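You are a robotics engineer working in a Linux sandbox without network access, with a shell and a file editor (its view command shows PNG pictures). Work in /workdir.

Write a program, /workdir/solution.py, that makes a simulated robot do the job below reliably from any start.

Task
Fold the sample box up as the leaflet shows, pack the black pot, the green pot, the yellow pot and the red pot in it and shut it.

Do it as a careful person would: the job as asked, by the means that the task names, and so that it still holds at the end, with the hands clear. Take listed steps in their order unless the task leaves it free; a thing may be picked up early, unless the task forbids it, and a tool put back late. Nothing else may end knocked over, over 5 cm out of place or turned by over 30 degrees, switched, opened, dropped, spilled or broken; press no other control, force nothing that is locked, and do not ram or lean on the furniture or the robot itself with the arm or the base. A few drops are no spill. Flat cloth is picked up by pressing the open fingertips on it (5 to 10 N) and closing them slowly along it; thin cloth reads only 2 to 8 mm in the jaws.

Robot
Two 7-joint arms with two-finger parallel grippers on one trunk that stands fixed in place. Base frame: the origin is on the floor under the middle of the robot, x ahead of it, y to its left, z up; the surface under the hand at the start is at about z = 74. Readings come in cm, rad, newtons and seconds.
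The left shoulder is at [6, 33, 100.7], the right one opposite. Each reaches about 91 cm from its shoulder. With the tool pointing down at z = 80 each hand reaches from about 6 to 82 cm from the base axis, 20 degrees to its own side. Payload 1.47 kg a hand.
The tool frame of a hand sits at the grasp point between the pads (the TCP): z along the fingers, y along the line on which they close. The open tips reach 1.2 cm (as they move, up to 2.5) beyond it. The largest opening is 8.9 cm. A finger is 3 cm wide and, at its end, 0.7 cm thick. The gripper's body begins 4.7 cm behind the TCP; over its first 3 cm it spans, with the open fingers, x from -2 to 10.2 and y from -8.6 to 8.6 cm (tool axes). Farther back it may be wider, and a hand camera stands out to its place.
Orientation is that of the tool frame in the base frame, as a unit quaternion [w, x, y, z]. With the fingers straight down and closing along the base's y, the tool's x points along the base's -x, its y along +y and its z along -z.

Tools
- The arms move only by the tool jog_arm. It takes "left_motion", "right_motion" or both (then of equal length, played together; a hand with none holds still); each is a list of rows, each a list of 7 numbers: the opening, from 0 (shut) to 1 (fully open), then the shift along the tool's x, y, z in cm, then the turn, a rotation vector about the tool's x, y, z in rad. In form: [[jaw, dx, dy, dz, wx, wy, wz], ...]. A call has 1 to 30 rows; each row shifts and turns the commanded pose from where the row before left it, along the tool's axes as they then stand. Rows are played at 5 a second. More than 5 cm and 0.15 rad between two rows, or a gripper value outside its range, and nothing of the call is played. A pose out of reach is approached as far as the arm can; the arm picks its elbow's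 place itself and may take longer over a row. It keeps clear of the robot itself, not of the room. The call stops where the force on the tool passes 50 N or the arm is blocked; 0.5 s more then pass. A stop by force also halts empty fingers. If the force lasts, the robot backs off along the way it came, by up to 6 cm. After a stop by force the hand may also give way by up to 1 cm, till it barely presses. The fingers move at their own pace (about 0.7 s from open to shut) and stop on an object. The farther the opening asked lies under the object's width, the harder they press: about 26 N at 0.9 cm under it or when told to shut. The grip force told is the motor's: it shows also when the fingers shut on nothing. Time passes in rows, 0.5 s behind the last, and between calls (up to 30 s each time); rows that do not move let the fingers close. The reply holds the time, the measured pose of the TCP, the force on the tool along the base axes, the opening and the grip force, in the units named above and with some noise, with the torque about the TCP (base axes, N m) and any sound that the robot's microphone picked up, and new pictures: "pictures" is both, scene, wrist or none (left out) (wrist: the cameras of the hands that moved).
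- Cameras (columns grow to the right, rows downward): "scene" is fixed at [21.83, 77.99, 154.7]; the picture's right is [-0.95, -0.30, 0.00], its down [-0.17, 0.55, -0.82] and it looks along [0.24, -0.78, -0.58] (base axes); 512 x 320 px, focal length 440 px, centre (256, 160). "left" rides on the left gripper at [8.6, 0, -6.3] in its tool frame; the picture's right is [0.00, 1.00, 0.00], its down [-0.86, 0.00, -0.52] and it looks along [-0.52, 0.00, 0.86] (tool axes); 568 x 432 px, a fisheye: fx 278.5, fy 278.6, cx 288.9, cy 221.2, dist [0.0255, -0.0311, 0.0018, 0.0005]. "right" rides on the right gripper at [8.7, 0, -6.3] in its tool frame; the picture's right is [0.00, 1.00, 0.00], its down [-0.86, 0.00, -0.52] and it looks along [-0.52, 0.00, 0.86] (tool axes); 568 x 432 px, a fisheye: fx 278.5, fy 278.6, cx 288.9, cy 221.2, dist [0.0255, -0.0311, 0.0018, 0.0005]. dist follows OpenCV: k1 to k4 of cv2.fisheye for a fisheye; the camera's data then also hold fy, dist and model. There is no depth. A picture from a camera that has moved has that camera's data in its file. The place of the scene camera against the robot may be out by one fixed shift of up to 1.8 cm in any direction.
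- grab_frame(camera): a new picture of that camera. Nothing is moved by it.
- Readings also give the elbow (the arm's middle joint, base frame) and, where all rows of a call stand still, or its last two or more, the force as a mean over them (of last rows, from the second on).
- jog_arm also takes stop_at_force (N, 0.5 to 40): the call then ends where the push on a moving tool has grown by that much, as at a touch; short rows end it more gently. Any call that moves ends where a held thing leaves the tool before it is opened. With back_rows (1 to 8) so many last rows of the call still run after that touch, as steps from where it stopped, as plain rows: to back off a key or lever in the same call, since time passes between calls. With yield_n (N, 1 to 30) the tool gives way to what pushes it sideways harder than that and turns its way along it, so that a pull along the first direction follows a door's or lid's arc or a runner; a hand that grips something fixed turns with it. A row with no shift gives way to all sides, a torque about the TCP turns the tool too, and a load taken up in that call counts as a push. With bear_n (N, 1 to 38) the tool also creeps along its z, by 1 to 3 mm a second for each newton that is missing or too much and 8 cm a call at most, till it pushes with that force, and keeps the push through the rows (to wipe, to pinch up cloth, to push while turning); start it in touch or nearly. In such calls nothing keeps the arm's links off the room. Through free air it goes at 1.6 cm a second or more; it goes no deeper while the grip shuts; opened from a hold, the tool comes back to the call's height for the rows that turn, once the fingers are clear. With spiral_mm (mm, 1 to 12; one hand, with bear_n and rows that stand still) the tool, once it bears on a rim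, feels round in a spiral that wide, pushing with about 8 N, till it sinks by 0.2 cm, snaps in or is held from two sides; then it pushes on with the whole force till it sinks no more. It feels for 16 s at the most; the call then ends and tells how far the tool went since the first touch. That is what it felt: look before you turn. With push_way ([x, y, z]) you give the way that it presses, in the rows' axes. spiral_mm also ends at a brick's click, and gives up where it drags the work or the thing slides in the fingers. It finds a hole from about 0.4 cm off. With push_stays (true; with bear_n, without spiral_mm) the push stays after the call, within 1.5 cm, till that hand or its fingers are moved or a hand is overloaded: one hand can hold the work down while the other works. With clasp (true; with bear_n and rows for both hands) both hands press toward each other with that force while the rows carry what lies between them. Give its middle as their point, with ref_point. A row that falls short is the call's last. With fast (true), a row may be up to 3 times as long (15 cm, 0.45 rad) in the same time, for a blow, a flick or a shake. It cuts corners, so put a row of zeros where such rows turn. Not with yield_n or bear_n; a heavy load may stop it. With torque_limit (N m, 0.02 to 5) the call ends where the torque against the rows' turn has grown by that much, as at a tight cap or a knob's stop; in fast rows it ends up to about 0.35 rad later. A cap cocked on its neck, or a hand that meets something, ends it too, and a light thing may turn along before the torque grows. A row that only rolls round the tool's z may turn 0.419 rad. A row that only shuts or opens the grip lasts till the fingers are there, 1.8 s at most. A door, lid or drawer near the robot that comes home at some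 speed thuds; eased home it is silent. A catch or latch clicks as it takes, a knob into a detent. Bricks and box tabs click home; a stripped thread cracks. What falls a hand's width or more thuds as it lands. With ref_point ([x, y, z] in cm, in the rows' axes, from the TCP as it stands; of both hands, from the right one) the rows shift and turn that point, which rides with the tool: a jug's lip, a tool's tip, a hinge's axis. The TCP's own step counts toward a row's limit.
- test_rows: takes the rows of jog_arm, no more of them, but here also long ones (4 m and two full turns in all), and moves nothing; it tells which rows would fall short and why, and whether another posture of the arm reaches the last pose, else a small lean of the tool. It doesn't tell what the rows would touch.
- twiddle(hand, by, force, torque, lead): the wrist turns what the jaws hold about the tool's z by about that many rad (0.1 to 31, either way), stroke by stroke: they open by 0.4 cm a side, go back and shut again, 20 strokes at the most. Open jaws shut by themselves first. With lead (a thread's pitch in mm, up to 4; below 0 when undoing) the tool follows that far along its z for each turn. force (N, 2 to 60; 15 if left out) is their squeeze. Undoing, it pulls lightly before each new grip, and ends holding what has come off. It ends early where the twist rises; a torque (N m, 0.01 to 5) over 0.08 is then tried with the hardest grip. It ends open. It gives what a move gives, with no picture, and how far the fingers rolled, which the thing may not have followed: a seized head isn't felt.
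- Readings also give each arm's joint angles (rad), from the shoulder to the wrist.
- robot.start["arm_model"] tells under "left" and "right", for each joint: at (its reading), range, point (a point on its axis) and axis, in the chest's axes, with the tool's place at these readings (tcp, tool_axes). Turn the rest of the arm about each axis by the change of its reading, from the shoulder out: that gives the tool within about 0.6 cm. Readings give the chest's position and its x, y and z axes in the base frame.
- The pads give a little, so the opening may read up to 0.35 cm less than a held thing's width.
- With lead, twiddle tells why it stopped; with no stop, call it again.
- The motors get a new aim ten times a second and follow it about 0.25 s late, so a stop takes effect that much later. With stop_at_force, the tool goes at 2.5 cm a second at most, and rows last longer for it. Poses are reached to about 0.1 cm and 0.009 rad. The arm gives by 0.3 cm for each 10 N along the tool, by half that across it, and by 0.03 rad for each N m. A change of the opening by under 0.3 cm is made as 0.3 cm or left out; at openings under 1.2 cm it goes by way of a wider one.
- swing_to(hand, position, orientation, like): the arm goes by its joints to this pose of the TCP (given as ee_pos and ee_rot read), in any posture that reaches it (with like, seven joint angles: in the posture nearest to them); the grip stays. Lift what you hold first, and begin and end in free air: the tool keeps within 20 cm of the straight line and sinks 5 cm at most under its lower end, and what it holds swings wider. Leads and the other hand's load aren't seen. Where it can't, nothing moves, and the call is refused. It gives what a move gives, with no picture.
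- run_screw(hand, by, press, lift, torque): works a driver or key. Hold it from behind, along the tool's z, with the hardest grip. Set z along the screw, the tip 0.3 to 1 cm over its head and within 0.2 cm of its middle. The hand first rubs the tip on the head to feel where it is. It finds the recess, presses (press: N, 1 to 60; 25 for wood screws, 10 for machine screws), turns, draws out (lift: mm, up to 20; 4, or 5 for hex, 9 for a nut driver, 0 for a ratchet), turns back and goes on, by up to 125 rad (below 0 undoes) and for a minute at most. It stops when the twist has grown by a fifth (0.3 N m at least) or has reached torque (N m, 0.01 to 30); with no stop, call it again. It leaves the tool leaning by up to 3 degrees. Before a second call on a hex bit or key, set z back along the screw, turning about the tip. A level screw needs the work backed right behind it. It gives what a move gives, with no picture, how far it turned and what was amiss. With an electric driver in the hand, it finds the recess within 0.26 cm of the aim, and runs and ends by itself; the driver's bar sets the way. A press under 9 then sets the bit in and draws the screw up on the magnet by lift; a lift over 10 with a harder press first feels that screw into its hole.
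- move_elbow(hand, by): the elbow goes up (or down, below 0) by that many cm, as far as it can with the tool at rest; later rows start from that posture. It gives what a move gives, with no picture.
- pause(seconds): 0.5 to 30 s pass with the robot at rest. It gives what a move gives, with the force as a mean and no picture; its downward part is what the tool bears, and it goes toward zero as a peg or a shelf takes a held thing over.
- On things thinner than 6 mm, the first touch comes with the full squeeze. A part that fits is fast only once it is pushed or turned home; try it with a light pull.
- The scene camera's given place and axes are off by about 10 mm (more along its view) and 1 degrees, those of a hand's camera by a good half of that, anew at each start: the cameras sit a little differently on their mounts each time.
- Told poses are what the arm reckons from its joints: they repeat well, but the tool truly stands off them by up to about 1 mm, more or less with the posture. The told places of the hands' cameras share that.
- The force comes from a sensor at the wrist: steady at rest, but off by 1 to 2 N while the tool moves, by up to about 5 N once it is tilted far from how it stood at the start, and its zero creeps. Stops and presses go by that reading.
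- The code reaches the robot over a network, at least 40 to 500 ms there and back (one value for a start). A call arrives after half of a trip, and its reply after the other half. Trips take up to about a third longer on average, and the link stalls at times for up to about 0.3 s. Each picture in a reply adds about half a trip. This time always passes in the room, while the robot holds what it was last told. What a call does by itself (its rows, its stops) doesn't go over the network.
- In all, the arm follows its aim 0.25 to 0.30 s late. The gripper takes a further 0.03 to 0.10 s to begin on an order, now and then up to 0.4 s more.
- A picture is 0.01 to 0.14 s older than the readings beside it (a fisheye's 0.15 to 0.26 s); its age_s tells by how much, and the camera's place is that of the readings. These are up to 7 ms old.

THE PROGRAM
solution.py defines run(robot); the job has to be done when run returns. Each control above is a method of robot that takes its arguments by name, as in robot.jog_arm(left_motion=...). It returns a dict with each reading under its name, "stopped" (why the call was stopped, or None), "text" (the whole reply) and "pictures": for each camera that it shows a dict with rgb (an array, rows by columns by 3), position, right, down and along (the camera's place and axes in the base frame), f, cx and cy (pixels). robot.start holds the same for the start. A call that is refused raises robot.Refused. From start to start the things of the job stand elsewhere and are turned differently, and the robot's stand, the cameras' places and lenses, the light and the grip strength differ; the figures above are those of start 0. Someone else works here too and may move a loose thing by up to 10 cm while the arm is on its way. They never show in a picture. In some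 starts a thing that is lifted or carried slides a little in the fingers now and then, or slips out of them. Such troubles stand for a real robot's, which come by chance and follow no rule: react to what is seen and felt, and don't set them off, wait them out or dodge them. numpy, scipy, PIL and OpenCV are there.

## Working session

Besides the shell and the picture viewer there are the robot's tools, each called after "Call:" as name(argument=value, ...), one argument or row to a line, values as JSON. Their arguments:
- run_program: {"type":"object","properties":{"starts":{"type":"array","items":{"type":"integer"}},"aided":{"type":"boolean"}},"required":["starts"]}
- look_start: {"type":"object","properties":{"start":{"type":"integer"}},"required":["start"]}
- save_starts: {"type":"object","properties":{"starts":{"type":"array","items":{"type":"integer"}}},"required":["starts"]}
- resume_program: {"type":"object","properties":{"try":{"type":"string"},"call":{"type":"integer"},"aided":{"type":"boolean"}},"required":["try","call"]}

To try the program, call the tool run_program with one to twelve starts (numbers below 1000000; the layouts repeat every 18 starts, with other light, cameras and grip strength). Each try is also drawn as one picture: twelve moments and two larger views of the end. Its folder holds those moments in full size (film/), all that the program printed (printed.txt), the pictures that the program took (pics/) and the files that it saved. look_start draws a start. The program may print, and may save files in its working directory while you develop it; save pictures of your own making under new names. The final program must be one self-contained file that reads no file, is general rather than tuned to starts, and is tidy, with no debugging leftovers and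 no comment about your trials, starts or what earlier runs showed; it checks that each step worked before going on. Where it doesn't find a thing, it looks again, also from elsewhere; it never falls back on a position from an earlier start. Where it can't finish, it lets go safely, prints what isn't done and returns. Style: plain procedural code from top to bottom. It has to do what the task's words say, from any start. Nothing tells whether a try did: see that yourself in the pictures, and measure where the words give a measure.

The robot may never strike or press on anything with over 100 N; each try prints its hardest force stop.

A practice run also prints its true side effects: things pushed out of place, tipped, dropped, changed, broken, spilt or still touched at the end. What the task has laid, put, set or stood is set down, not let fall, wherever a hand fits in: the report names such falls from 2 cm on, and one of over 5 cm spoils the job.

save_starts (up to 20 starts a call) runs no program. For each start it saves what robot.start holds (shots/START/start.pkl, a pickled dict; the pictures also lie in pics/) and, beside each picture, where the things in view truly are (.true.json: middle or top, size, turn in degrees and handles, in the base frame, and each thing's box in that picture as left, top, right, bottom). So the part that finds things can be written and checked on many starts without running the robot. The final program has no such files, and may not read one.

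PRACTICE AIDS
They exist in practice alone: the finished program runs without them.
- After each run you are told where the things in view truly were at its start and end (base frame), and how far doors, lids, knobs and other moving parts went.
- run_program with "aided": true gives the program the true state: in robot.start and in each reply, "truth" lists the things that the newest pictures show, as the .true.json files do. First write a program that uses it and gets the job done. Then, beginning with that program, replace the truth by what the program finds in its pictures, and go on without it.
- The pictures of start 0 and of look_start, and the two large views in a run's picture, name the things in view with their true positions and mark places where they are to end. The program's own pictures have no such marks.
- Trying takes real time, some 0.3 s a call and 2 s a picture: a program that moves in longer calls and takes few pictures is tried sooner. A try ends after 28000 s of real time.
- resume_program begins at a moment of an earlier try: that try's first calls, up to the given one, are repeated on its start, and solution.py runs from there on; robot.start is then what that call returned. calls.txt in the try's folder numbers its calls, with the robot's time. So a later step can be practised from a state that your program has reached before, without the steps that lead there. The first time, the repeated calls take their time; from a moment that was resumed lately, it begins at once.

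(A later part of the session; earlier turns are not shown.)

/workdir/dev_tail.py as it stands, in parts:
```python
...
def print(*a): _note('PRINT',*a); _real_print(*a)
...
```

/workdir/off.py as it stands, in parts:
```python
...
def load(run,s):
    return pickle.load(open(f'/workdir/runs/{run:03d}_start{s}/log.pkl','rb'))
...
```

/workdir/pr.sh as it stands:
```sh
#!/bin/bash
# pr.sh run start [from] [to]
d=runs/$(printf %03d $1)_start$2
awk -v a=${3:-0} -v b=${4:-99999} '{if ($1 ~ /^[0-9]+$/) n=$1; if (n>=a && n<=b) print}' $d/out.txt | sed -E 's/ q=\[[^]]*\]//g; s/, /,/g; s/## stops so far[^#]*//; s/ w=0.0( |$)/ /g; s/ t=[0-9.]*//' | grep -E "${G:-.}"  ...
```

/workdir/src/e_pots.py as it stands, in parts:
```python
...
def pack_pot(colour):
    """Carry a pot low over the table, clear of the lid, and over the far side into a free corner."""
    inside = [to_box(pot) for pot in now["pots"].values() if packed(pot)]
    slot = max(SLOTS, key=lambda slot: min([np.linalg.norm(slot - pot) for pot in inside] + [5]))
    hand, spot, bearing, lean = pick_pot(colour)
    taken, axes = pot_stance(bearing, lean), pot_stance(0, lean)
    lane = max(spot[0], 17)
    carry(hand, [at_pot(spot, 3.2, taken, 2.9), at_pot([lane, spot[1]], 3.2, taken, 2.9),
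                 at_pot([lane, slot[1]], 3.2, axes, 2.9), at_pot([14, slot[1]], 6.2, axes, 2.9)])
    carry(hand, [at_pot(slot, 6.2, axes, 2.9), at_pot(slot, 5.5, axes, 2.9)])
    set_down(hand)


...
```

```bash
cd /workdir && cat src/b_vision.py; sed -n 66,85p src/d_fold.py
```

```text
# ---------------------------------------------------------------- the cameras

CELL = 0.25
MAP_X, MAP_Y = np.meshgrid(np.arange(0, 110, CELL), np.arange(-80, 80, CELL), indexing="ij")


def new_view(name, picture):
    rgb = cv2.GaussianBlur(np.asarray(picture["rgb"], np.float32), (0, 0), 0.7)
    warmth = rgb[..., 0] - rgb[..., 2]
    return {"name": name, "lens": picture, "rgb": rgb, "warmth": warmth, "tint": warmth / (rgb.sum(axis=2) + 30),
            "position": np.array(picture["position"], float),
            "axes": np.array([picture[axis] for axis in ("right", "down", "along")], float).T}


def snap(*names):
    return [new_view(name, now["robot"].grab_frame(camera=name)["pictures"][name]) for name in names]


def camera_pose(view, mounts=None):
    """The told place and axes of a camera, put right for how it sits on its mount."""
    mount = (mounts or now["mounts"]).get(view["name"], np.zeros(6))
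    return view["position"] + view["axes"] @ mount[:3], view["axes"] @ turn(mount[3:])


def pixels(view, points):
    position, axes = camera_pose(view)
    lens = view["lens"]
    x, y, z = np.moveaxis((points - position) @ axes, -1, 0)
    if lens.get("model") == "fisheye":
        radius = np.hypot(x, y) + 1e-9
        angle = np.minimum(np.arctan2(radius, z), 1.5)
        scale = angle * np.polyval([*lens["dist"][::-1], 1], angle ** 2) / radius
    else:
        scale = 1 / np.maximum(z, 1e-3)
    return np.stack([lens["cx"] + lens["f"] * scale * x, lens["cy"] + lens.get("fy", lens["f"]) * scale * y], -1)


def sample(view, layer, points):
    spots = np.clip(pixels(view, points), -10, 3000).astype(np.float32)
    return cv2.remap(view[layer], spots[..., 0], spots[..., 1], cv2.INTER_LINEAR)


def from_above(view, layer, height=0.0):
    """A layer of a picture as a map of the level plane at that height over the table."""
    return sample(view, layer, np.dstack([MAP_X, MAP_Y, np.full(MAP_X.shape, now["table"] + height)]))


def card_or_table(view, height=0.0):
    """A map that is 1 where the picture has the card's colour, -1 where it has the table's, else 0."""
    tint = from_above(view, "tint", height)
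    return (tint > 0.09).astype(np.float32) - (tint < -0.07)


def on_table(points, eye):
    """Where points fall on the table as seen from a camera."""
    drop = np.maximum(eye[2] - points[..., 2:], 3.0)
    return eye + (points - eye) * (eye[2] - now["table"]) / drop


def cells(points):
    return (points[..., :2] - [MAP_X[0, 0], MAP_Y[0, 0]]) / CELL


def value_at(chart, points):
    fine = len(chart) // len(MAP_X)
    row, column = np.clip(np.round(fine * cells(points)).astype(int), 0, np.array(chart.shape[:2]) - 1).T
    return chart[row, column]


def silhouette(view, outlines, fine=1):
    """A map, so many times finer than the others, of the table that the box hides from a camera."""
    eye = camera_pose(view)[0]
    hidden = np.zeros(fine * np.array(MAP_X.shape), np.uint8)
    for corners in outlines:
        polygon = np.round(16 * fine * cells(on_table(corners, eye))[:, ::-1]).astype(np.int32)
        cv2.fillPoly(hidden, [polygon], 1, shift=4)
    return hidden


def ring(inner, outer):
    span = np.arange(-int(outer / CELL), int(outer / CELL) + 1) * CELL
    radius = np.hypot(*np.meshgrid(span, span))
    return ((inner <= radius) & (radius <= outer)).astype(np.uint8)


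def disc(radius):
    return ring(0, radius)


def search_box(views, yaws):
    """The place at which the box's low panels best match the pictures, and the match (1 at most)."""
    best = (-1.0, now["place"])
    charts = [card_or_table(view)[::2, ::2] for view in views]
    for yaw in yaws:
        x, y, _ = now["place"]
        outlines = faces((x, y, yaw), now["angles"])
        low = [corners for corners in outlines if corners[:, 2].max() < now["table"] + 8]
        spectrum = 0
        for view, chart in zip(views, charts):
            inside = silhouette(view, low)[::2, ::2]
            around = cv2.dilate(inside, disc(2.5)[::2, ::2]) * (1 - silhouette(view, outlines)[::2, ::2])
            pattern = (inside / max(inside.sum(), 1) - around / max(around.sum(), 1)).astype(np.float32)
            spectrum = spectrum + cv2.mulSpectrums(cv2.dft(chart), cv2.dft(pattern), 0, conjB=True)
        match = np.fft.fftshift(cv2.idft(spectrum, flags=cv2.DFT_SCALE | cv2.DFT_REAL_OUTPUT)) / (2 * len(views))
        shift = (np.array(np.unravel_index(match.argmax(), match.shape)) - np.array(match.shape) // 2) * 2 * CELL
        if match.max() > best[0]:
            best = (match.max(), np.array([x + shift[0], y + shift[1], yaw]))
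    return best[1], best[0]


def choose_folds(views, choices):
    """Of several sets of fold angles, take the one that the pictures bear out; the first wins a tie."""
    charts = [card_or_table(view) for view in views]
    scores = []
    for choice in choices:
        outlines = faces(now["place"], {**now["angles"], **choice})
        covered = sum((chart * silhouette(view, outlines)).sum() for view, chart in zip(views, charts))
        scores.append(covered * CELL ** 2 - 0.03 * sum(abs(choice[name] - choices[0][name]) for name in choice))
    now["angles"].update(choices[int(np.argmax(scores))])


def rim_in_base(place, angles, chosen, offset):
    """Chosen rim points, each moved by an offset in the flat blank, in the base frame."""
    axes, origins = (np.array(part)[RIM_PANEL[chosen]] for part in zip(*folded(place, angles)))
    return np.einsum("nij,nj->ni", axes, RIM_POINT[chosen] + offset) + origins


def find_edges(view, span):
    """Follow the box's silhouette and find the step from card to table within so many pixels of it."""
    place, angles = now["place"], now["angles"]
    eye, axes = camera_pose(view)
    hidden = silhouette(view, faces(place, angles), 4)
    every = np.arange(len(RIM_POINT))
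    spot, ahead, above = (on_table(rim_in_base(place, angles, every, offset), eye)
                          for offset in (0, 0.1 * RIM_WAY, 0.1 * Z))
    out = np.cross(ahead - spot, Z)
    out /= np.linalg.norm(out, axis=1, keepdims=True) + 1e-9
    sign = value_at(hidden, spot - 0.6 * out).astype(int) - value_at(hidden, spot + 0.6 * out)
    chosen = np.flatnonzero(sign)
    out = (sign[:, None] * out)[chosen]
    face = np.sign(((above - spot)[chosen] * out).sum(axis=1))[:, None] * CARD / 2 * Z
    spot = on_table(rim_in_base(place, angles, chosen, face), eye)
    pitch = 0.1 / (np.linalg.norm(pixels(view, spot + 0.1 * out) - pixels(view, spot), axis=1) + 1e-3)

    offsets = np.arange(-span - 3, span + 3.1, 0.5)
    line = spot[:, None] + (pitch[:, None] * offsets)[..., None] * out[:, None]
    warmth, tint = sample(view, "warmth", line), sample(view, "tint", line)
    fall = warmth[:, 4:-8] - warmth[:, 8:-4]
    outermost = value_at(hidden, spot + 0.15 * out) == 0
    fitting = (tint[:, :-12] > 0.06) & (tint[:, 12:] < -0.07) & outermost[:, None]
    peak = np.clip(np.argmax(fall * fitting, axis=1), 1, fall.shape[1] - 2)
    rows = np.arange(len(peak))
    before, top, after = (fall[rows, peak + k] for k in (-1, 0, 1))
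    found = fitting[rows, peak] & (top >= np.maximum(before, after)) & (top > 8)
    offset = offsets[peak + 6] + 0.25 * (after - before) / (2 * top - before - after + 1e-6)
    rays = (spot + (offset * pitch)[:, None] * out - eye) @ axes
    return view, chosen[found], face[found], out[found], pitch[found], rays[found]


def fit_box(views, loose=(), calibrate=False):
    """Fit the box's place and the loose folds, or the cameras' mounts, to the edges in the pictures.

    Gives the number of edge points that fit and their share of all that were found.
    """
    cameras = HANDS if calibrate else ()
    values = np.concatenate([now["place"], [0.0], [now["angles"][name] for name in loose],
                             *(now["mounts"][name] for name in cameras)])
    expected = np.concatenate([values[:4 + len(loose)], np.zeros(6 * len(cameras))])
    spread = np.array([10, 10, 20, 0.2] + [5.0] * len(loose) + [0.3] * 6 * len(cameras))

    def unpack(values):
        angles = {**now["angles"], **dict(zip(loose, values[4:]))}
        mounts = {**now["mounts"], **dict(zip(cameras, values[4 + len(loose):].reshape(-1, 6)))}
        return values[:3], angles, mounts

    def misses(values):
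        place, angles, mounts = unpack(values)
        parts = []
        for view, chosen, face, out, pitch, rays in edges:
            eye, axes = camera_pose(view, mounts)
            rays = rays @ axes.T
            seen = eye + rays * (now["table"] - eye[2]) / rays[:, 2:]
            model = on_table(rim_in_base(place, angles, chosen, face), eye)
            parts.append(((seen - model) * out).sum(axis=1) / pitch - values[3])
        return np.concatenate(parts)

    for span, slack in ((16, 4.0), (10, 2.0), (5, 1.0), (3, 0.7)):
        edges = [find_edges(view, span) for view in views]
        for _ in range(2):
            weights = (1 + (misses(values) / slack) ** 2) ** -0.5
            values = least_squares(lambda v: np.concatenate([weights * misses(v), (v - expected) / spread]),
                                   values, method="lm", max_nfev=3 * (len(values) + 1)).x
        now["place"], now["angles"], now["mounts"] = unpack(values)
    edges = [find_edges(view, 8) for view in views]
    good = np.abs(misses(values)) < 1.5
    return good.sum(), good.sum() / max(len(good), 1)


def find_table(views):
    """A map of the bare table top."""
    seen = np.any([card_or_table(view) < 0 for view in views], axis=0).astype(np.uint8)
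    count, patches, sizes, _ = cv2.connectedComponentsWithStats(cv2.morphologyEx(seen, cv2.MORPH_OPEN, disc(0.8)))
    need(count > 1, "the table was not found")
    return (patches == 1 + sizes[1:, cv2.CC_STAT_AREA].argmax()).astype(np.uint8)


def mean_over(chart, shape):
    return cv2.filter2D(chart, -1, shape / shape.sum())


def find_pots(views):
    """The pots' places by colour: each shows a white label in the ring of its cap."""
    cap = np.argwhere(ring(1.6, 1.9)) - int(1.9 / CELL)
    found = []
    for view in views:
        rgb = from_above(view, "rgb", POT_HEIGHT)
        white, label = rgb.min(axis=2), mean_over(rgb, disc(1.1))
        contrast = 1 - (cv2.dilate(white, ring(1.7, 2.1)) + 20) / (label.min(axis=2) + 20)
        score = cv2.GaussianBlur(contrast, (0, 0), 0.6)
        surround = mean_over(np.abs(card_or_table(view, POT_HEIGHT)), ring(2.5, 4.5))
        peaks = (score == cv2.dilate(score, disc(2.0))) & (score > 0.15) & (surround > 0.4)
        for cell in np.argwhere(peaks[8:-8, 8:-8]) + 8:
            r, g, b = (rgb[tuple((cell + cap).T)] / label[tuple(cell)]).T
            likeness = np.array([0.2 - np.ptp([r, g, b], axis=0) / 2, g - (r + b) / 2, np.minimum(r, g) - b, r - g])
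            votes = ((likeness == likeness.max(axis=0)) & (likeness > 0.05)).mean(axis=1)
            near = tuple(slice(i - 2, i + 3) for i in cell)
            weight = np.maximum(score[near] - 0.6 * score[tuple(cell)], 0)
            place = np.array([*(np.average(chart[near], weights=weight) for chart in (MAP_X, MAP_Y)), now["table"]])
            if votes.max() > 0.75:
                found.append((score[tuple(cell)], COLOURS[votes.argmax()], place))
    pots = {}
    for _, colour, place in sorted(found, key=lambda each: -each[0]):
        if colour not in pots and all(np.linalg.norm(place - other) > 3 for other in pots.values()):
            pots[colour] = place
    return pots
    need(False, "the panel's edge was not felt")


def lift_edge(hand, crease, out, width, axes):
    """Raise a flat panel: press against its edge and carry the edge up round the crease by friction."""
    def at(reach, height, load=0 * Z):
        return touching(felt + reach * out + height * Z - give(hand, load), axes, -out)

    for _ in range(3):
        felt, idle = feel_edge(hand, crease, out, width, axes)
        move({hand: [at(width, 0, 12 * out), at(width, 0, EDGE_PUSH * out)]}, dwell=2)
        extra = give(hand, np.clip(EDGE_PUSH - (force(hand) - idle) @ out, -6, 10) * out) @ out
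        arc = []
        for a in (0, 0, *range(2, 36, 2), *range(36, 55, 3)):
            along, back = cos(a) * out + sin(a) * Z, sin(a) * out - cos(a) * Z
            load = np.interp(a, [0, 25, 54], [EDGE_PUSH, 16.5, 7]) * along + min(4, a / 4) * back
            arc.append(at(width * cos(a) - extra * (1 - a / 54), width * sin(a) - min(0.3, a / 30), load))
        move({hand: arc}, dwell=2)
        raised = (force(hand) - idle) @ out > 1.5
        move({hand: [at(reach, width * sin(54) - 0.6) for reach in (0.8 * width, width + 0.5)]}, step=1.5)
```

```bash
cd /workdir && W=200 ./pr.sh 71 73 35 50; python - <<'E'
import pickle,numpy as np
L=pickle.load(open('runs/071_start73/log.pkl','rb'))
for l in L:
    if 18<=l['n']<=50:
        r=l['r']
        if l['name']=='grab_frame':
            print(l['n'],[(t['name'],t.get('centre') or t.get('top'),t.get('tilt'),t.get('size')) for t in r.get('truth',[]) if 'pot' in t['name']])
        if l['n']==28: print(r['text']); print(np.round(l['kw']['right_motion'],2))
E
cat runs/071_start73/*.txt | grep -v '^[0-9]' | head -5; ls runs/071_start73
```

```text
35 put_aside.pick_pot.travel | l tip=[-1.98,27.93,24.03] e=[0.0,-0.1,0.0] F=[0.2,-0.1,0.4] 
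36 put_aside.pick_pot.travel | r tip=[19.42,3.5,10.0] e=[-0.1,-0.0,-0.0] F=[-0.2,0.1,0.1] w=5.99
37 put_aside.pick_pot.snap TRUE  box=[34.7,-13.6],-6.0
38 put_aside.pick_pot.move | r tip=[19.67,3.61,4.01] e=[-0.1,-0.0,-0.0] F=[-0.1,-0.2,0.1] w=5.99
39 put_aside.pick_pot.move | r tip=[19.65,3.59,0.96] e=[-0.1,-0.0,-0.1] F=[-0.1,-0.1,-0.1] w=5.99
40 put_aside.pick_pot.move | r tip=[19.75,3.64,0.69] e=[-0.1,-0.0,-0.0] F=[-0.2,0.3,0.1] w=3.96
41 put_aside.carry.move | r tip=[22.47,-1.99,3.9] e=[-0.1,-0.0,-0.0] F=[0.0,-0.3,-0.8] w=3.96
42 attempt.put_aside.set_down | r tip=[22.53,-1.95,1.33] e=[-0.0,-0.0,-0.0] F=[0.1,-0.3,-0.6] w=3.96
43 attempt.put_aside.set_down | r tip=[22.51,-1.93,1.09] e=[-0.0,0.0,-0.0] F=[-0.1,-0.0,-0.6] w=3.96
44 attempt.put_aside.set_down | r tip=[22.51,-1.94,0.93] e=[-0.0,-0.0,-0.0] F=[0.0,-0.3,-0.6] w=3.96
45 attempt.put_aside.set_down | r tip=[22.54,-1.94,0.7] e=[0.0,-0.0,-0.0] F=[-0.2,-0.4,-0.6] w=3.96
46 attempt.put_aside.set_down | r tip=[22.55,-1.93,0.69] e=[0.0,0.0,0.2] F=[-0.1,-0.5,1.9] w=3.96
47 attempt.put_aside.set_down | r tip=[22.44,-1.93,0.62] e=[-0.1,0.0,-0.0] F=[-0.1,-0.2,0.0] w=4.92
48 attempt.put_aside.set_down | r tip=[22.45,-1.98,8.66] e=[-0.1,-0.0,0.0] F=[0.3,-0.6,-0.1] w=4.92
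49 attempt.go_to_lookouts.travel | l tip=[8.0,19.88,19.09] e=[-0.0,-0.1,0.1] F=[0.1,-0.4,0.4] | r tip=[7.9,-10.05,18.94] e=[-0.1,-0.0,-0.1] F=[-0.4,-0.1,0.1] 
50 make_room.look_for_pots.snap TRUE  box=[34.7,-13.6],-6.0
18 [('black pot', [54.8, -4.4, 75.2], 0, [4.0, 4.0, 2.5]), ('green pot', [50.2, 19.9, 75.2], 0, [4.0, 4.0, 2.5]), ('yellow pot', [55.1, 7.9, 75.2], 0, [4.0, 4.0, 2.5]), ('red pot', [54.4, -12.2, 75.2], 0, [4.0, 4.0, 2.5])]
20 [('black pot', [54.8, -4.4, 75.2], 0, [4.0, 4.0, 2.5]), ('green pot', [50.2, 19.9, 75.2], 0, [4.0, 4.0, 2.5]), ('yellow pot', [55.1, 7.9, 75.2], 0, [4.0, 4.0, 2.5]), ('red pot', [54.4, -12.2, 75.2], 0, [4.0, 4.0, 2.5])]
21 [('black pot', [54.8, -4.4, 75.2], 0, [4.0, 4.0, 2.5]), ('green pot', [50.2, 19.9, 75.2], 0, [4.0, 4.0, 2.5]), ('yellow pot', [55.1, 7.9, 75.2], 0, [4.0, 4.0, 2.5]), ('red pot', [54.4, -12.2, 75.2], 0, [4.0, 4.0, 2.5])]
24 [('black pot', [54.8, -4.4, 75.2], 0, [4.0, 4.0, 2.5]), ('green pot', [50.2, 19.9, 75.2], 0, [4.0, 4.0, 2.5]), ('yellow pot', [55.1, 7.9, 75.2], 0, [4.0, 4.0, 2.5]), ('red pot', [54.4, -12.2, 75.2], 0, [4.0, 4.0, 2.5])]
clock: 53.0
left_ee_pos: [35.09, 14.33, 100.39]
left_ee_rot: [0.003, 0.995, -0.049, 0.086]
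left_force: [0.2, 0.1, 0.3]
left_moment: [-0.01, 0.04, 0.0]
left_grip_width: 0.0
left_gripper_force: 19.5
left_joint angles: [0.304, -0.597, 0.269, 2.496, 0.086, 1.07, 0.407]
left_elbow: [-6.11, 35.29, 127.8]
right_ee_pos: [56.46, -0.01, 80.17]
right_ee_rot: [-0.009, 0.988, 0.083, 0.128]
right_force: [-0.3, -0.3, 0.0]
right_moment: [0.03, -0.05, 0.03]
right_grip_width: 3.07
right_gripper_force: 0.9
right_joint angles: [0.347, 0.543, 0.267, 1.897, -0.485, 0.529, 0.794]
right_elbow: [23.81, -25.12, 123.19]
right joints allow a turn about the tool's z of: [3.142, -4.189]
chest position: [-0.0, -0.0, 100.7]
chest axes: [[1.0, 0.0, 0.0], [0.0, 1.0, 0.0], [0.0, 0.0, 1.0]]
[[ 0.33  0.41  0.   -1.55  0.    0.    0.  ]
 [ 0.33  0.41  0.   -1.55  0.    0.    0.  ]
 [ 0.33  1.23 -2.02  0.33  0.    0.    0.  ]
 [ 0.33  1.23 -2.02  0.33  0.    0.    0.  ]
 [ 0.33  0.    0.    0.    0.    0.    0.  ]]
33 [('black pot', [56.6, 0.2, 75.2], 0, [4.0, 4.0, 2.5]), ('green pot', [50.2, 19.9, 75.2], 0, [4.0, 4.0, 2.5]), ('yellow pot', [55.1, 7.9, 75.2], 0, [4.0, 4.0, 2.5]), ('red pot', [54.4, -12.2, 75.2], 0, [4.0, 4.0, 2.5])]
34 [('black pot', [56.6, 0.2, 75.2], 0, [4.0, 4.0, 2.5]), ('green pot', [50.2, 19.9, 75.2], 0, [4.0, 4.0, 2.5]), ('yellow pot', [55.1, 7.9, 75.2], 0, [4.0, 4.0, 2.5]), ('red pot', [54.4, -12.2, 75.2], 0, [4.0, 4.0, 2.5])]
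37 [('black pot', [56.6, 0.2, 75.2], 0, [4.0, 4.0, 2.5]), ('green pot', [50.2, 19.9, 75.2], 0, [4.0, 4.0, 2.5]), ('yellow pot', [55.1, 7.9, 75.2], 0, [4.0, 4.0, 2.5]), ('red pot', [54.4, -12.2, 75.2], 0, [4.0, 4.0, 2.5])]
50 [('black pot', [56.6, 0.2, 75.2], 0, [4.0, 4.0, 2.5]), ('green pot', [50.2, 19.9, 75.2], 0, [4.0, 4.0, 2.5]), ('yellow pot', [55.1, 7.9, 75.2], 0, [4.0, 4.0, 2.5]), ('red pot', [56.6, -18.0, 75.2], 0, [4.0, 4.0, 2.5])]
   FIT [34.79, -13.81, -5.65] 1327 1.0  2.7s {'left': [-0.21, -0.09, 1.29, 0.11, -0.01, -0.35], 'right': [-0.29, -0.31, 0.57, 0.19, -0.38, 0.19]}
   FIT [34.72, -13.78, -5.6] 522 0.99  1.1s 
   FIT [34.76, -13.83, -5.59] 455 1.0  0.3s 
PRINT put_aside: the pot slipped out of the fingers
   FIT [34.77, -13.82, -5.62] 453 0.99  0.3s 
calls.txt
film
film.png
log.pkl
out.txt
pics
printed.txt
solution.py
```

```bash
cd /workdir && cat > t22.py <<'E'
# pot slide statistics: tip height at grip vs at release
import glob,re,sys,collections
for run in sys.argv[1:]:
  for d in sorted(glob.glob(f'runs/{int(run):03d}_start*')):
    try: T=open(d+'/out.txt').read().split('\n')
    except: continue
    out=[];g=None;prev=None
    for l in T:
        m=re.match(r'(\d+) t=\S+ (\S+) \| [lr] tip=\[([^]]*)\].* w=([\d.]+)',l)
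        if not m: continue
        n,tag,z,w=int(m[1]),m[2],float(m[3].split(',')[2]),float(m[4])
        if 'pick_pot.move' in tag and w<4.5: g=z;kind=tag[:4]
        if 'set_down' in tag and 4.6<w<5.2 and g is not None:
            out.append(f"{kind[1]}{prev-g-(0.3 if kind=='pack' else 0):+.2f}"); g=None
        prev=z
    print(d[5:],' '.join(out))
E
python t22.py 66 67 68 69 70 71
```

```text
066_start96 
067_start18 
068_start174 
069_start36 u+0.01 a-0.02 a+0.00 a+0.01 a+0.01
069_start39 a-0.01 a+0.02 a-0.00 a+0.01
069_start49 u-0.01 u+0.01 a-0.02 a-0.02 a-0.05 a+0.02
069_start53 u-0.01 a+0.00 a-0.01 a+0.02 a-0.01
069_start55 u-0.01 u+0.00 u-0.02 a-0.02 a-0.01 a+0.02 a+0.00
069_start58 u-0.02 u-0.02
069_start62 u+0.00 a-0.01 a-0.01 a+0.01 a-0.00
069_start64 a+0.03 a-0.01 a+0.01 a+0.00
069_start65 u+0.01 u+0.00 a+0.01 a-0.02 a+0.01 a+0.00
069_start68 u-0.03 a-0.01 a+0.02 a+0.01 a-0.01
069_start69 a-0.01 a-0.00 a+0.01 a+0.32
069_start74 u-0.02 u-0.02 a+0.02 a+0.03 a+0.02 a+0.05
070_start36 
070_start41 a-0.02 a+0.00 a-0.02 a+0.01
070_start42 a+0.01 a+0.01 a-0.06 a-0.01
070_start43 a+0.10 a-0.02 a+0.01 a+0.16
070_start45 a+0.02 a-0.01 a+0.00 a+0.05
070_start48 a-0.01 a-0.02 a+0.00 a-0.00
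070_start52 a-0.03 a+0.01 a-0.03 a-0.00
070_start53 u+0.01 a+0.00 a-0.01 a+0.00 a-0.01
070_start57 a-0.03 a+0.00 a+0.01 a-0.01
070_start58 u-0.01 u+0.00 a-0.01 a+0.00 a+0.01 a+0.00
070_start62 u+0.01 a-0.01 a-0.02 a+0.01 a+0.01
070_start67 u-0.02 u+0.00
071_start36 u-0.02 a-0.01 a+0.01 a-0.02 a-0.01
071_start58 u-0.02 u+0.00 a+0.02 a-0.01 a+0.03 a+0.02
071_start67 u-0.03 u+0.00 a+0.01 a+0.03 a+0.01 a+0.01
071_start72 u-0.01 a-0.03 a-0.01 a+0.25 a+0.00
071_start73 u+0.00 u+0.00 u-0.02 a-0.01 a-0.03 a+0.05 a-0.01
071_start76 u+0.00 u-0.01 a-0.00 a-0.02 a-0.02 a-0.05
071_start79 u+0.01 a+0.06 a+0.02 a-0.01 a+0.01
071_start83 u+0.00 a+0.01 a+0.00 a+0.02 a+0.00
071_start85 u+0.00 u+0.01 a-0.03 a-0.04 a+0.06 a+0.04
071_start87 a+0.00 a+0.46 a+0.03 a-0.02
071_start89 u+0.02 u-0.01 a-0.00 a+0.12 a+0.02 a-0.03
071_start93 u+0.04 u+0.01 a-0.01 a-0.00 a+0.01 a-0.00
```

```bash
cd /workdir && sed -i 's/at_pot(\[14, slot\[1\]\], 6.2, axes/at_pot([14, slot[1]], 6.6, axes/; s/at_pot(slot, 6.2, axes, 2.9), at_pot(slot, 5.5/at_pot(slot, 6.6, axes, 2.9), at_pot(slot, 5.5/' src/e_pots.py && grep -n "6\.6" src/e_pots.py && ./build.sh
```

```text
95:                 at_pot([lane, slot[1]], 3.2, axes, 2.9), at_pot([14, slot[1]], 6.6, axes, 2.9)])
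96:    carry(hand, [at_pot(slot, 6.6, axes, 2.9), at_pot(slot, 5.5, axes, 2.9)])
```

Call:
run_program(
  starts=[306,307,308,309,310,311,312,313,314,315,316,317],
  aided=true,
)

```text
start 306: the program ran to its end; ended at 873 s after 357 calls; force stops 0; side effects: none; picture: runs/072_start306/film.png
truly, at the start (base frame, cm): sample box middle [45.7, -18.4, 74.1], turned -165.0 degrees; black pot middle [66.4, -24.6, 75.2], turned 146.0 degrees; sample box inside top [45.8, -18.6, 74.3], turned -165.0 degrees; green pot middle [64.5, 5.4, 75.2], turned -21.0 degrees; yellow pot middle [66.0, -0.9, 75.2], turned -92.0 degrees; red pot middle [62.6, -13.9, 75.2], turned -84.0 degrees; sample box inner wall middle [41.3, -2.1, 74.1], turned to -0.0 degrees (shut 90.0, open 0.0); sample box back wall middle [48.7, -29.3, 74.1], turned to -0.0 degrees (shut 90.0, open 0.0); sample box right side middle [35.4, -21.2, 74.1], turned to -0.0 degrees (shut 90.0, open 0.0); sample box right back ear middle [38.3, -32.0, 74.1], turned to 0.0 degrees (shut 90.0, open 0.0); sample box wall top middle [42.0, -4.8, 74.1], turned to -0.0 degrees (shut 90.0, open 0.0); sample box left front ear middle [53.1, -4.8, 74.1], turned to -0.0 degrees (shut 90.0, open 0.0); sample box front wall middle [42.8, -7.6, 74.1], turned to -0.0 degrees (shut 90.0, open 0.0); sample box left side middle [56.1, -15.6, 74.1], turned to -0.0 degrees (shut 90.0, open 0.0); sample box left back ear middle [59.0, -26.4, 74.1], turned to 0.0 degrees (shut 90.0, open 0.0); sample box lid middle [51.5, -39.6, 74.1], turned to 0.0 degrees (shut 90.0, open 0.0)
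truly, at the end (base frame, cm): sample box inside top [44.5, 5.9, 74.3], turned -179.0 degrees; sample box wall top middle [44.3, 14.4, 79.3], turned to 87.8 degrees (shut 90.0, open 0.0); sample box front wall middle [44.3, 14.8, 76.7], turned to 89.4 degrees (shut 90.0, open 0.0); sample box inner wall middle [44.3, 14.1, 76.8], turned to 91.3 degrees (shut 90.0, open 0.0); sample box lid flap middle [44.3, 13.6, 76.5], turned to 85.1 degrees (shut 90.0, open 0.0); sample box lid middle [44.5, 5.4, 78.9], turned to 94.6 degrees (shut 90.0, open 0.0); sample box right lid wing middle [36.9, 5.5, 76.9], turned to 93.8 degrees (shut 90.0, open 0.0); sample box right side middle [36.3, 5.9, 76.7], turned to 89.7 degrees (shut 90.0, open 0.0); sample box left lid wing middle [52.1, 5.8, 76.9], turned to 92.2 degrees (shut 90.0, open 0.0); sample box left side middle [52.6, 6.3, 76.7], turned to 89.7 degrees (shut 90.0, open 0.0); sample box back wall middle [44.6, -2.7, 76.7], turned to 87.7 degrees (shut 90.0, open 0.0)
truly, parts that move: sample box inner wall turns from 90 (shut) to 0 (open) degrees: -0 at the start, -0 to 131.4 on the way, 91.3 at the end; sample box back wall turns from 90 (shut) to 0 (open) degrees: -0 at the start, -0.7 to 90.5 on the way, 87.7 at the end; sample box right side turns from 90 (shut) to 0 (open) degrees: -0 at the start, -0.1 to 143.7 on the way, 89.7 at the end; sample box right back ear turns from 90 (shut) to 0 (open) degrees: 0 at the start, -21.2 to 163.6 on the way, 89.6 at the end; sample box wall top turns from 90 (shut) to 0 (open) degrees: -0 at the start, -0.5 to 89.6 on the way, 87.8 at the end; sample box left front ear turns from 90 (shut) to 0 (open) degrees: -0 at the start, -25.7 to 162.8 on the way, 89.6 at the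 end; sample box front wall turns from 90 (shut) to 0 (open) degrees: -0 at the start, -0.1 to 90.5 on the way, 89.4 at the end; sample box left side turns from 90 (shut) to 0 (open) degrees: -0 at the start, -0 to 145.4 on the way, 89.7 at the end
The box is folded, packed and shut.

start 307: the program ran to its end; ended at 1119 s after 432 calls; force stops 0; side effects: none; picture: runs/072_start307/film.png
truly, at the start (base frame, cm): sample box middle [34.7, -13.6, 74.1], turned -6.0 degrees; black pot middle [54.8, -4.4, 75.2], turned -26.0 degrees; sample box inside top [34.8, -13.5, 74.3], turned -6.0 degrees; green pot middle [50.2, 19.9, 75.2], turned 35.0 degrees; yellow pot middle [55.1, 7.9, 75.2], turned -29.0 degrees; red pot middle [54.4, -12.2, 75.2], turned 117.0 degrees; sample box lid flap middle [38.0, 18.4, 74.1], turned to 0.0 degrees (shut 90.0, open 0.0); sample box right lid wing middle [46.6, 7.5, 74.1], turned to 0.0 degrees (shut 90.0, open 0.0); sample box lid middle [37.0, 8.2, 74.1], turned to 0.0 degrees (shut 90.0, open 0.0); sample box right front ear middle [44.3, -25.9, 74.1], turned to -0.0 degrees (shut 90.0, open 0.0); sample box left lid wing middle [27.4, 9.5, 74.1], turned to 0.0 degrees (shut 90.0, open 0.0); sample box front wall middle [33.6, -24.8, 74.1], turned to -0.0 degrees (shut 90.0, open 0.0); sample box wall top middle [33.3, -27.7, 74.1], turned to -0.0 degrees (shut 90.0, open 0.0); sample box right back ear middle [46.5, -3.6, 74.1], turned to 0.0 degrees (shut 90.0, open 0.0); sample box back wall middle [35.9, -2.5, 74.1], turned to -0.0 degrees (shut 90.0, open 0.0); sample box inner wall middle [33.0, -30.5, 74.1], turned to -0.0 degrees (shut 90.0, open 0.0)
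truly, at the end (base frame, cm): sample box inside top [40.0, -1.8, 74.3], turned -1.0 degrees; sample box wall top middle [39.9, -10.3, 79.3], turned to 87.3 degrees (shut 90.0, open 0.0); sample box front wall middle [39.9, -10.6, 76.7], turned to 89.4 degrees (shut 90.0, open 0.0); sample box inner wall middle [39.9, -9.9, 76.8], turned to 91.9 degrees (shut 90.0, open 0.0); sample box lid flap middle [39.9, -9.5, 76.5], turned to 85.1 degrees (shut 90.0, open 0.0); sample box lid middle [40.0, -1.2, 78.9], turned to 94.6 degrees (shut 90.0, open 0.0); sample box left lid wing middle [32.4, -1.4, 76.9], turned to 95.1 degrees (shut 90.0, open 0.0); sample box left side middle [31.8, -1.9, 76.7], turned to 89.7 degrees (shut 90.0, open 0.0); sample box right lid wing middle [47.5, -1.6, 76.9], turned to 95.5 degrees (shut 90.0, open 0.0); sample box right side middle [48.1, -2.0, 76.7], turned to 89.7 degrees (shut 90.0, open 0.0); sample box back wall middle [40.1, 6.8, 76.7], turned to 87.7 degrees (shut 90.0, open 0.0); sample box leaflet middle [71.0, 1.9, 87.3], turned -91.0 degrees
truly, parts that move: sample box lid flap turns from 90 (shut) to 0 (open) degrees: 0 at the start, 0 to 122.5 on the way, 85.1 at the end; sample box right lid wing turns from 90 (shut) to 0 (open) degrees: 0 at the start, -0.1 to 165.4 on the way, 95.5 at the end; sample box lid turns from 90 (shut) to 0 (open) degrees: 0 at the start, -1.2 to 94.6 on the way, 94.6 at the end; sample box right front ear turns from 90 (shut) to 0 (open) degrees: -0 at the start, -21.4 to 163.6 on the way, 89.6 at the end; sample box left lid wing turns from 90 (shut) to 0 (open) degrees: 0 at the start, -0.1 to 164.9 on the way, 95.1 at the end; sample box front wall turns from 90 (shut) to 0 (open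) degrees: -0 at the start, -0 to 90.5 on the way, 89.4 at the end; sample box wall top turns from 90 (shut) to 0 (open) degrees: -0 at the start, -0 to 89.3 on the way, 87.3 at the end; sample box right back ear turns from 90 (shut) to 0 (open) degrees: 0 at the start, -21.3 to 161.5 on the way, 90.4 at the end
put_aside: a move was stopped (stopped in row 6 (left hand): the held thing left the tool; the commanded pose is now the measured one)
The box is folded, packed and shut.

start 308: the program ran to its end; ended at 1123 s after 415 calls; force stops 0; side effects: none; picture: runs/072_start308/film.png
truly, at the start (base frame, cm): sample box middle [46.2, -13.4, 74.1], turned 0.0 degrees; black pot middle [69.9, -6.7, 75.2], turned -136.0 degrees; sample box inside top [46.2, -13.3, 74.3], turned 0.0 degrees; green pot middle [63.2, -4.7, 75.2], turned 101.0 degrees; yellow pot middle [64.3, -19.2, 75.2], turned -63.0 degrees; red pot middle [73.7, -26.8, 75.2], turned -101.0 degrees; sample box lid middle [46.3, 8.5, 74.1], turned to 0.0 degrees (shut 90.0, open 0.0); sample box lid flap middle [46.3, 18.7, 74.1], turned to 0.0 degrees (shut 90.0, open 0.0); sample box left lid wing middle [36.6, 8.9, 74.1], turned to 0.0 degrees (shut 90.0, open 0.0); sample box right lid wing middle [56.0, 8.8, 74.1], turned to 0.0 degrees (shut 90.0, open 0.0); sample box back wall middle [46.3, -2.2, 74.1], turned to -0.0 degrees (shut 90.0, open 0.0); sample box left back ear middle [35.6, -2.2, 74.1], turned to 0.0 degrees (shut 90.0, open 0.0); sample box right back ear middle [57.0, -2.3, 74.1], turned to 0.0 degrees (shut 90.0, open 0.0); sample box left front ear middle [35.5, -24.7, 74.1], turned to -0.0 degrees (shut 90.0, open 0.0); sample box front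 wall middle [46.2, -24.7, 74.1], turned to -0.0 degrees (shut 90.0, open 0.0); sample box wall top middle [46.2, -27.5, 74.1], turned to -0.0 degrees (shut 90.0, open 0.0)
truly, at the end (base frame, cm): sample box inside top [49.6, -5.6, 74.3], turned -1.0 degrees; sample box wall top middle [49.5, -14.1, 79.3], turned to 87.9 degrees (shut 90.0, open 0.0); sample box front wall middle [49.5, -14.5, 76.7], turned to 89.4 degrees (shut 90.0, open 0.0); sample box inner wall middle [49.5, -13.7, 76.8], turned to 91.3 degrees (shut 90.0, open 0.0); sample box lid flap middle [49.5, -13.3, 76.5], turned to 85.3 degrees (shut 90.0, open 0.0); sample box lid middle [49.6, -5.1, 78.9], turned to 94.4 degrees (shut 90.0, open 0.0); sample box left lid wing middle [42.0, -5.2, 76.9], turned to 93.7 degrees (shut 90.0, open 0.0); sample box left side middle [41.4, -5.7, 76.7], turned to 89.7 degrees (shut 90.0, open 0.0); sample box right lid wing middle [57.1, -5.4, 76.9], turned to 94.3 degrees (shut 90.0, open 0.0); sample box right side middle [57.7, -5.9, 76.7], turned to 89.7 degrees (shut 90.0, open 0.0); sample box back wall middle [49.7, 3.0, 76.7], turned to 87.9 degrees (shut 90.0, open 0.0)
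truly, parts that move: sample box lid turns from 90 (shut) to 0 (open) degrees: 0 at the start, -0.4 to 94.4 on the way, 94.4 at the end; sample box lid flap turns from 90 (shut) to 0 (open) degrees: 0 at the start, 0 to 126.1 on the way, 85.3 at the end; sample box left lid wing turns from 90 (shut) to 0 (open) degrees: 0 at the start, -0.1 to 162.1 on the way, 93.7 at the end; sample box right lid wing turns from 90 (shut) to 0 (open) degrees: 0 at the start, 0 to 163.4 on the way, 94.3 at the end; sample box back wall turns from 90 (shut) to 0 (open) degrees: -0 at the start, -0.7 to 90.5 on the way, 87.9 at the end; sample box left back ear turns from 90 (shut) to 0 (open) degrees: 0 at the start, -37.2 to 164.1 on the way, 91.9 at the end; sample box right back ear turns from 90 (shut) to 0 (open) degrees: 0 at the start, -27.9 to 164 on the way, 91.8 at the end; sample box left front ear turns from 90 (shut) to 0 (open) degrees: -0 at the start, -37.2 to 165.1 on the way, 89.6 at the end
put_aside: the yellow pot was not caught
The box is folded, packed and shut.

start 309: the program ran to its end; ended at 982 s after 391 calls; force stops 1, the hardest at 50 N; side effects: none; picture: runs/072_start309/film.png
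truly, at the start (base frame, cm): sample box middle [35.7, -0.2, 74.1], turned -160.0 degrees; black pot middle [55.9, 1.4, 75.2], turned 150.0 degrees; sample box inside top [35.7, -0.4, 74.3], turned -160.0 degrees; green pot middle [58.6, 11.6, 75.2], turned -14.0 degrees; yellow pot middle [54.5, 21.3, 75.2], turned 19.0 degrees; red pot middle [58.2, -12.2, 75.2], turned 171.0 degrees; sample box left front ear middle [41.8, 14.0, 74.1], turned to -0.0 degrees (shut 90.0, open 0.0); sample box back wall middle [39.5, -10.8, 74.1], turned to -0.0 degrees (shut 90.0, open 0.0); sample box left back ear middle [49.6, -7.0, 74.1], turned to 0.0 degrees (shut 90.0, open 0.0); sample box lid middle [43.2, -20.8, 74.1], turned to 0.0 degrees (shut 90.0, open 0.0); sample box left lid wing middle [52.4, -17.8, 74.1], turned to 0.0 degrees (shut 90.0, open 0.0); sample box left side middle [45.7, 3.5, 74.1], turned to -0.0 degrees (shut 90.0, open 0.0); sample box right back ear middle [29.5, -14.4, 74.1], turned to 0.0 degrees (shut 90.0, open 0.0); sample box inner wall middle [29.8, 15.7, 74.1], turned to -0.0 degrees (shut 90.0, open 0.0); sample box wall top middle [30.8, 13.0, 74.1], turned to -0.0 degrees (shut 90.0, open 0.0); sample box right lid wing middle [34.3, -24.5, 74.1], turned to 0.0 degrees (shut 90.0, open 0.0)
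truly, at the end (base frame, cm): sample box inside top [39.7, 2.3, 74.3], turned -178.0 degrees; sample box wall top middle [39.3, 10.9, 79.3], turned to 83.6 degrees (shut 90.0, open 0.0); sample box inner wall middle [39.4, 10.5, 76.8], turned to 95.6 degrees (shut 90.0, open 0.0); sample box front wall middle [39.3, 11.2, 76.7], turned to 89.5 degrees (shut 90.0, open 0.0); sample box lid flap middle [39.4, 10.0, 76.5], turned to 85.3 degrees (shut 90.0, open 0.0); sample box lid middle [39.7, 1.8, 78.9], turned to 94.5 degrees (shut 90.0, open 0.0); sample box right lid wing middle [32.1, 1.8, 76.9], turned to 94.0 degrees (shut 90.0, open 0.0); sample box right side middle [31.5, 2.2, 76.7], turned to 89.7 degrees (shut 90.0, open 0.0); sample box left lid wing middle [47.3, 2.4, 76.9], turned to 93.5 degrees (shut 90.0, open 0.0); sample box left side middle [47.8, 2.8, 76.7], turned to 89.7 degrees (shut 90.0, open 0.0); sample box back wall middle [40.0, -6.2, 76.7], turned to 87.8 degrees (shut 90.0, open 0.0); sample box leaflet middle [73.8, 9.3, 87.3], turned -90.0 degrees
truly, parts that move: sample box left front ear turns from 90 (shut) to 0 (open) degrees: -0 at the start, -27.9 to 162.1 on the way, 89.6 at the end; sample box back wall turns from 90 (shut) to 0 (open) degrees: -0 at the start, -0.8 to 90.5 on the way, 87.8 at the end; sample box left back ear turns from 90 (shut) to 0 (open) degrees: 0 at the start, -27.9 to 162.9 on the way, 90.7 at the end; sample box lid turns from 90 (shut) to 0 (open) degrees: 0 at the start, -0.3 to 94.5 on the way, 94.5 at the end; sample box left lid wing turns from 90 (shut) to 0 (open) degrees: 0 at the start, 0 to 162.6 on the way, 93.5 at the end; sample box left side turns from 90 (shut) to 0 (open) degrees: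 -0 at the start, -0 to 146.7 on the way, 89.7 at the end; sample box right back ear turns from 90 (shut) to 0 (open) degrees: 0 at the start, -17.1 to 163.9 on the way, 91.2 at the end; sample box inner wall turns from 90 (shut) to 0 (open) degrees: -0 at the start, -0 to 138.3 on the way, 95.6 at the end
fold_front: a move was stopped (stopped in row 3 (right hand): the force on the tool passed its limit at 50 N (the readings are from after the stop); the commanded pose is now the measured one)
fold_front: the doubled wall could not be pinched flat
The box is folded, packed and shut.

start 310: the program ran to its end; ended at 912 s after 355 calls; force stops 0; side effects: none; picture: runs/072_start310/film.png
truly, at the start (base frame, cm): sample box middle [39.1, -7.7, 74.1], turned -4.0 degrees; black pot middle [57.5, 8.1, 75.2], turned -38.0 degrees; sample box inside top [39.1, -7.5, 74.3], turned -4.0 degrees; green pot middle [49.9, -28.2, 75.2], turned -153.0 degrees; yellow pot middle [56.9, -6.9, 75.2], turned -82.0 degrees; red pot middle [57.3, -14.6, 75.2], turned -52.0 degrees; sample box inner wall middle [37.9, -24.6, 74.1], turned to -0.0 degrees (shut 90.0, open 0.0); sample box wall top middle [38.1, -21.8, 74.1], turned to -0.0 degrees (shut 90.0, open 0.0); sample box front wall middle [38.3, -18.9, 74.1], turned to -0.0 degrees (shut 90.0, open 0.0); sample box right front ear middle [49.0, -19.7, 74.1], turned to -0.0 degrees (shut 90.0, open 0.0); sample box left front ear middle [27.7, -18.1, 74.1], turned to -0.0 degrees (shut 90.0, open 0.0); sample box back wall middle [39.9, 3.5, 74.1], turned to -0.0 degrees (shut 90.0, open 0.0); sample box lid middle [40.7, 14.2, 74.1], turned to 0.0 degrees (shut 90.0, open 0.0); sample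 box left back ear middle [29.3, 4.2, 74.1], turned to 0.0 degrees (shut 90.0, open 0.0); sample box left lid wing middle [31.1, 15.2, 74.1], turned to 0.0 degrees (shut 90.0, open 0.0); sample box right back ear middle [50.6, 2.7, 74.1], turned to 0.0 degrees (shut 90.0, open 0.0)
truly, at the end (base frame, cm): sample box inside top [39.5, -7.6, 74.3], turned -4.0 degrees; sample box wall top middle [38.9, -16.1, 79.3], turned to 87.3 degrees (shut 90.0, open 0.0); sample box front wall middle [38.9, -16.4, 76.7], turned to 89.4 degrees (shut 90.0, open 0.0); sample box inner wall middle [38.9, -15.7, 76.8], turned to 91.9 degrees (shut 90.0, open 0.0); sample box lid flap middle [38.9, -15.2, 76.5], turned to 85.1 degrees (shut 90.0, open 0.0); sample box lid middle [39.5, -7.0, 78.9], turned to 94.6 degrees (shut 90.0, open 0.0); sample box left lid wing middle [31.9, -6.8, 76.9], turned to 92.5 degrees (shut 90.0, open 0.0); sample box left side middle [31.3, -7.2, 76.7], turned to 89.7 degrees (shut 90.0, open 0.0); sample box right lid wing middle [47.0, -7.8, 76.9], turned to 94.8 degrees (shut 90.0, open 0.0); sample box right side middle [47.6, -8.3, 76.7], turned to 89.7 degrees (shut 90.0, open 0.0); sample box back wall middle [40.1, 1.0, 76.7], turned to 87.7 degrees (shut 90.0, open 0.0); sample box leaflet middle [73.0, -4.5, 87.3], turned -94.0 degrees
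truly, parts that move: sample box inner wall turns from 90 (shut) to 0 (open) degrees: -0 at the start, -0 to 132.2 on the way, 91.9 at the end; sample box wall top turns from 90 (shut) to 0 (open) degrees: -0 at the start, -0.2 to 89.2 on the way, 87.3 at the end; sample box front wall turns from 90 (shut) to 0 (open) degrees: -0 at the start, -0.1 to 90.6 on the way, 89.4 at the end; sample box right front ear turns from 90 (shut) to 0 (open) degrees: -0 at the start, -27.1 to 163.4 on the way, 89.6 at the end; sample box left front ear turns from 90 (shut) to 0 (open) degrees: -0 at the start, -24.8 to 163.4 on the way, 89.6 at the end; sample box back wall turns from 90 (shut) to 0 (open) degrees: -0 at the start, -0.6 to 90.5 on the way, 87.7 at the end; sample box lid turns from 90 (shut) to 0 (open) degrees: 0 at the start, -1 to 94.6 on the way, 94.6 at the end; sample box left back ear turns from 90 (shut) to 0 (open) degrees: 0 at the start, -24.8 to 163.2 on the way, 91.1 at the end
The box is folded, packed and shut.

start 311: the program ran to its end; ended at 938 s after 362 calls; force stops 0; side effects: none; picture: runs/072_start311/film.png
truly, at the start (base frame, cm): sample box middle [44.7, -10.9, 74.1], turned 10.0 degrees; black pot middle [58.7, -27.6, 75.2], turned -53.0 degrees; sample box inside top [44.7, -10.7, 74.3], turned 10.0 degrees; green pot middle [63.7, -5.5, 75.2], turned -119.0 degrees; yellow pot middle [67.7, -15.5, 75.2], turned -81.0 degrees; red pot middle [63.7, 9.7, 75.2], turned 36.0 degrees; sample box right front ear middle [57.3, -20.1, 74.1], turned to -0.0 degrees (shut 90.0, open 0.0); sample box inner wall middle [47.8, -27.6, 74.1], turned to -0.0 degrees (shut 90.0, open 0.0); sample box wall top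 middle [47.3, -24.8, 74.1], turned to -0.0 degrees (shut 90.0, open 0.0); sample box front wall middle [46.7, -22.0, 74.1], turned to -0.0 degrees (shut 90.0, open 0.0); sample box lid middle [40.8, 10.7, 74.1], turned to 0.0 degrees (shut 90.0, open 0.0); sample box right lid wing middle [50.2, 12.7, 74.1], turned to 0.0 degrees (shut 90.0, open 0.0); sample box back wall middle [42.7, 0.1, 74.1], turned to -0.0 degrees (shut 90.0, open 0.0); sample box right back ear middle [53.2, 2.0, 74.1], turned to 0.0 degrees (shut 90.0, open 0.0); sample box lid flap middle [38.9, 20.7, 74.1], turned to 0.0 degrees (shut 90.0, open 0.0); sample box right side middle [55.3, -9.0, 74.1], turned to -0.0 degrees (shut 90.0, open 0.0)
truly, at the end (base frame, cm): sample box inside top [44.1, -5.7, 74.3], turned 0.0 degrees; sample box wall top middle [44.1, -14.2, 79.3], turned to 88.1 degrees (shut 90.0, open 0.0); sample box front wall middle [44.1, -14.6, 76.7], turned to 89.4 degrees (shut 90.0, open 0.0); sample box inner wall middle [44.1, -13.8, 76.8], turned to 91.1 degrees (shut 90.0, open 0.0); sample box lid flap middle [44.1, -13.4, 76.5], turned to 85.3 degrees (shut 90.0, open 0.0); sample box lid middle [44.1, -5.2, 78.9], turned to 94.5 degrees (shut 90.0, open 0.0); sample box left lid wing middle [36.5, -5.4, 76.9], turned to 92.1 degrees (shut 90.0, open 0.0); sample box left side middle [36.0, -5.9, 76.7], turned to 89.7 degrees (shut 90.0, open 0.0); sample box right lid wing middle [51.7, -5.4, 76.9], turned to 94.7 degrees (shut 90.0, open 0.0); sample box right side middle [52.3, -5.9, 76.7], turned to 89.7 degrees (shut 90.0, open 0.0); sample box back wall middle [44.1, 2.9, 76.7], turned to 87.8 degrees (shut 90.0, open 0.0)
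truly, parts that move: sample box right front ear turns from 90 (shut) to 0 (open) degrees: -0 at the start, -26 to 161 on the way, 89.6 at the end; sample box inner wall turns from 90 (shut) to 0 (open) degrees: -0 at the start, -0 to 132.8 on the way, 91.1 at the end; sample box wall top turns from 90 (shut) to 0 (open) degrees: -0 at the start, -0.1 to 89.9 on the way, 88.1 at the end; sample box front wall turns from 90 (shut) to 0 (open) degrees: -0 at the start, -0.1 to 90.6 on the way, 89.4 at the end; sample box lid turns from 90 (shut) to 0 (open) degrees: 0 at the start, -0.2 to 94.5 on the way, 94.5 at the end; sample box right lid wing turns from 90 (shut) to 0 (open) degrees: 0 at the start, 0 to 164.5 on the way, 94.7 at the end; sample box back wall turns from 90 (shut) to 0 (open) degrees: -0 at the start, -0.8 to 90.5 on the way, 87.8 at the end; sample box right back ear turns from 90 (shut) to 0 (open) degrees: 0 at the start, -26 to 159.6 on the way, 90.1 at the end
The box is folded, packed and shut.

start 312: the program ran to its end; ended at 821 s after 329 calls; force stops 0; side effects: none; picture: runs/072_start312/film.png
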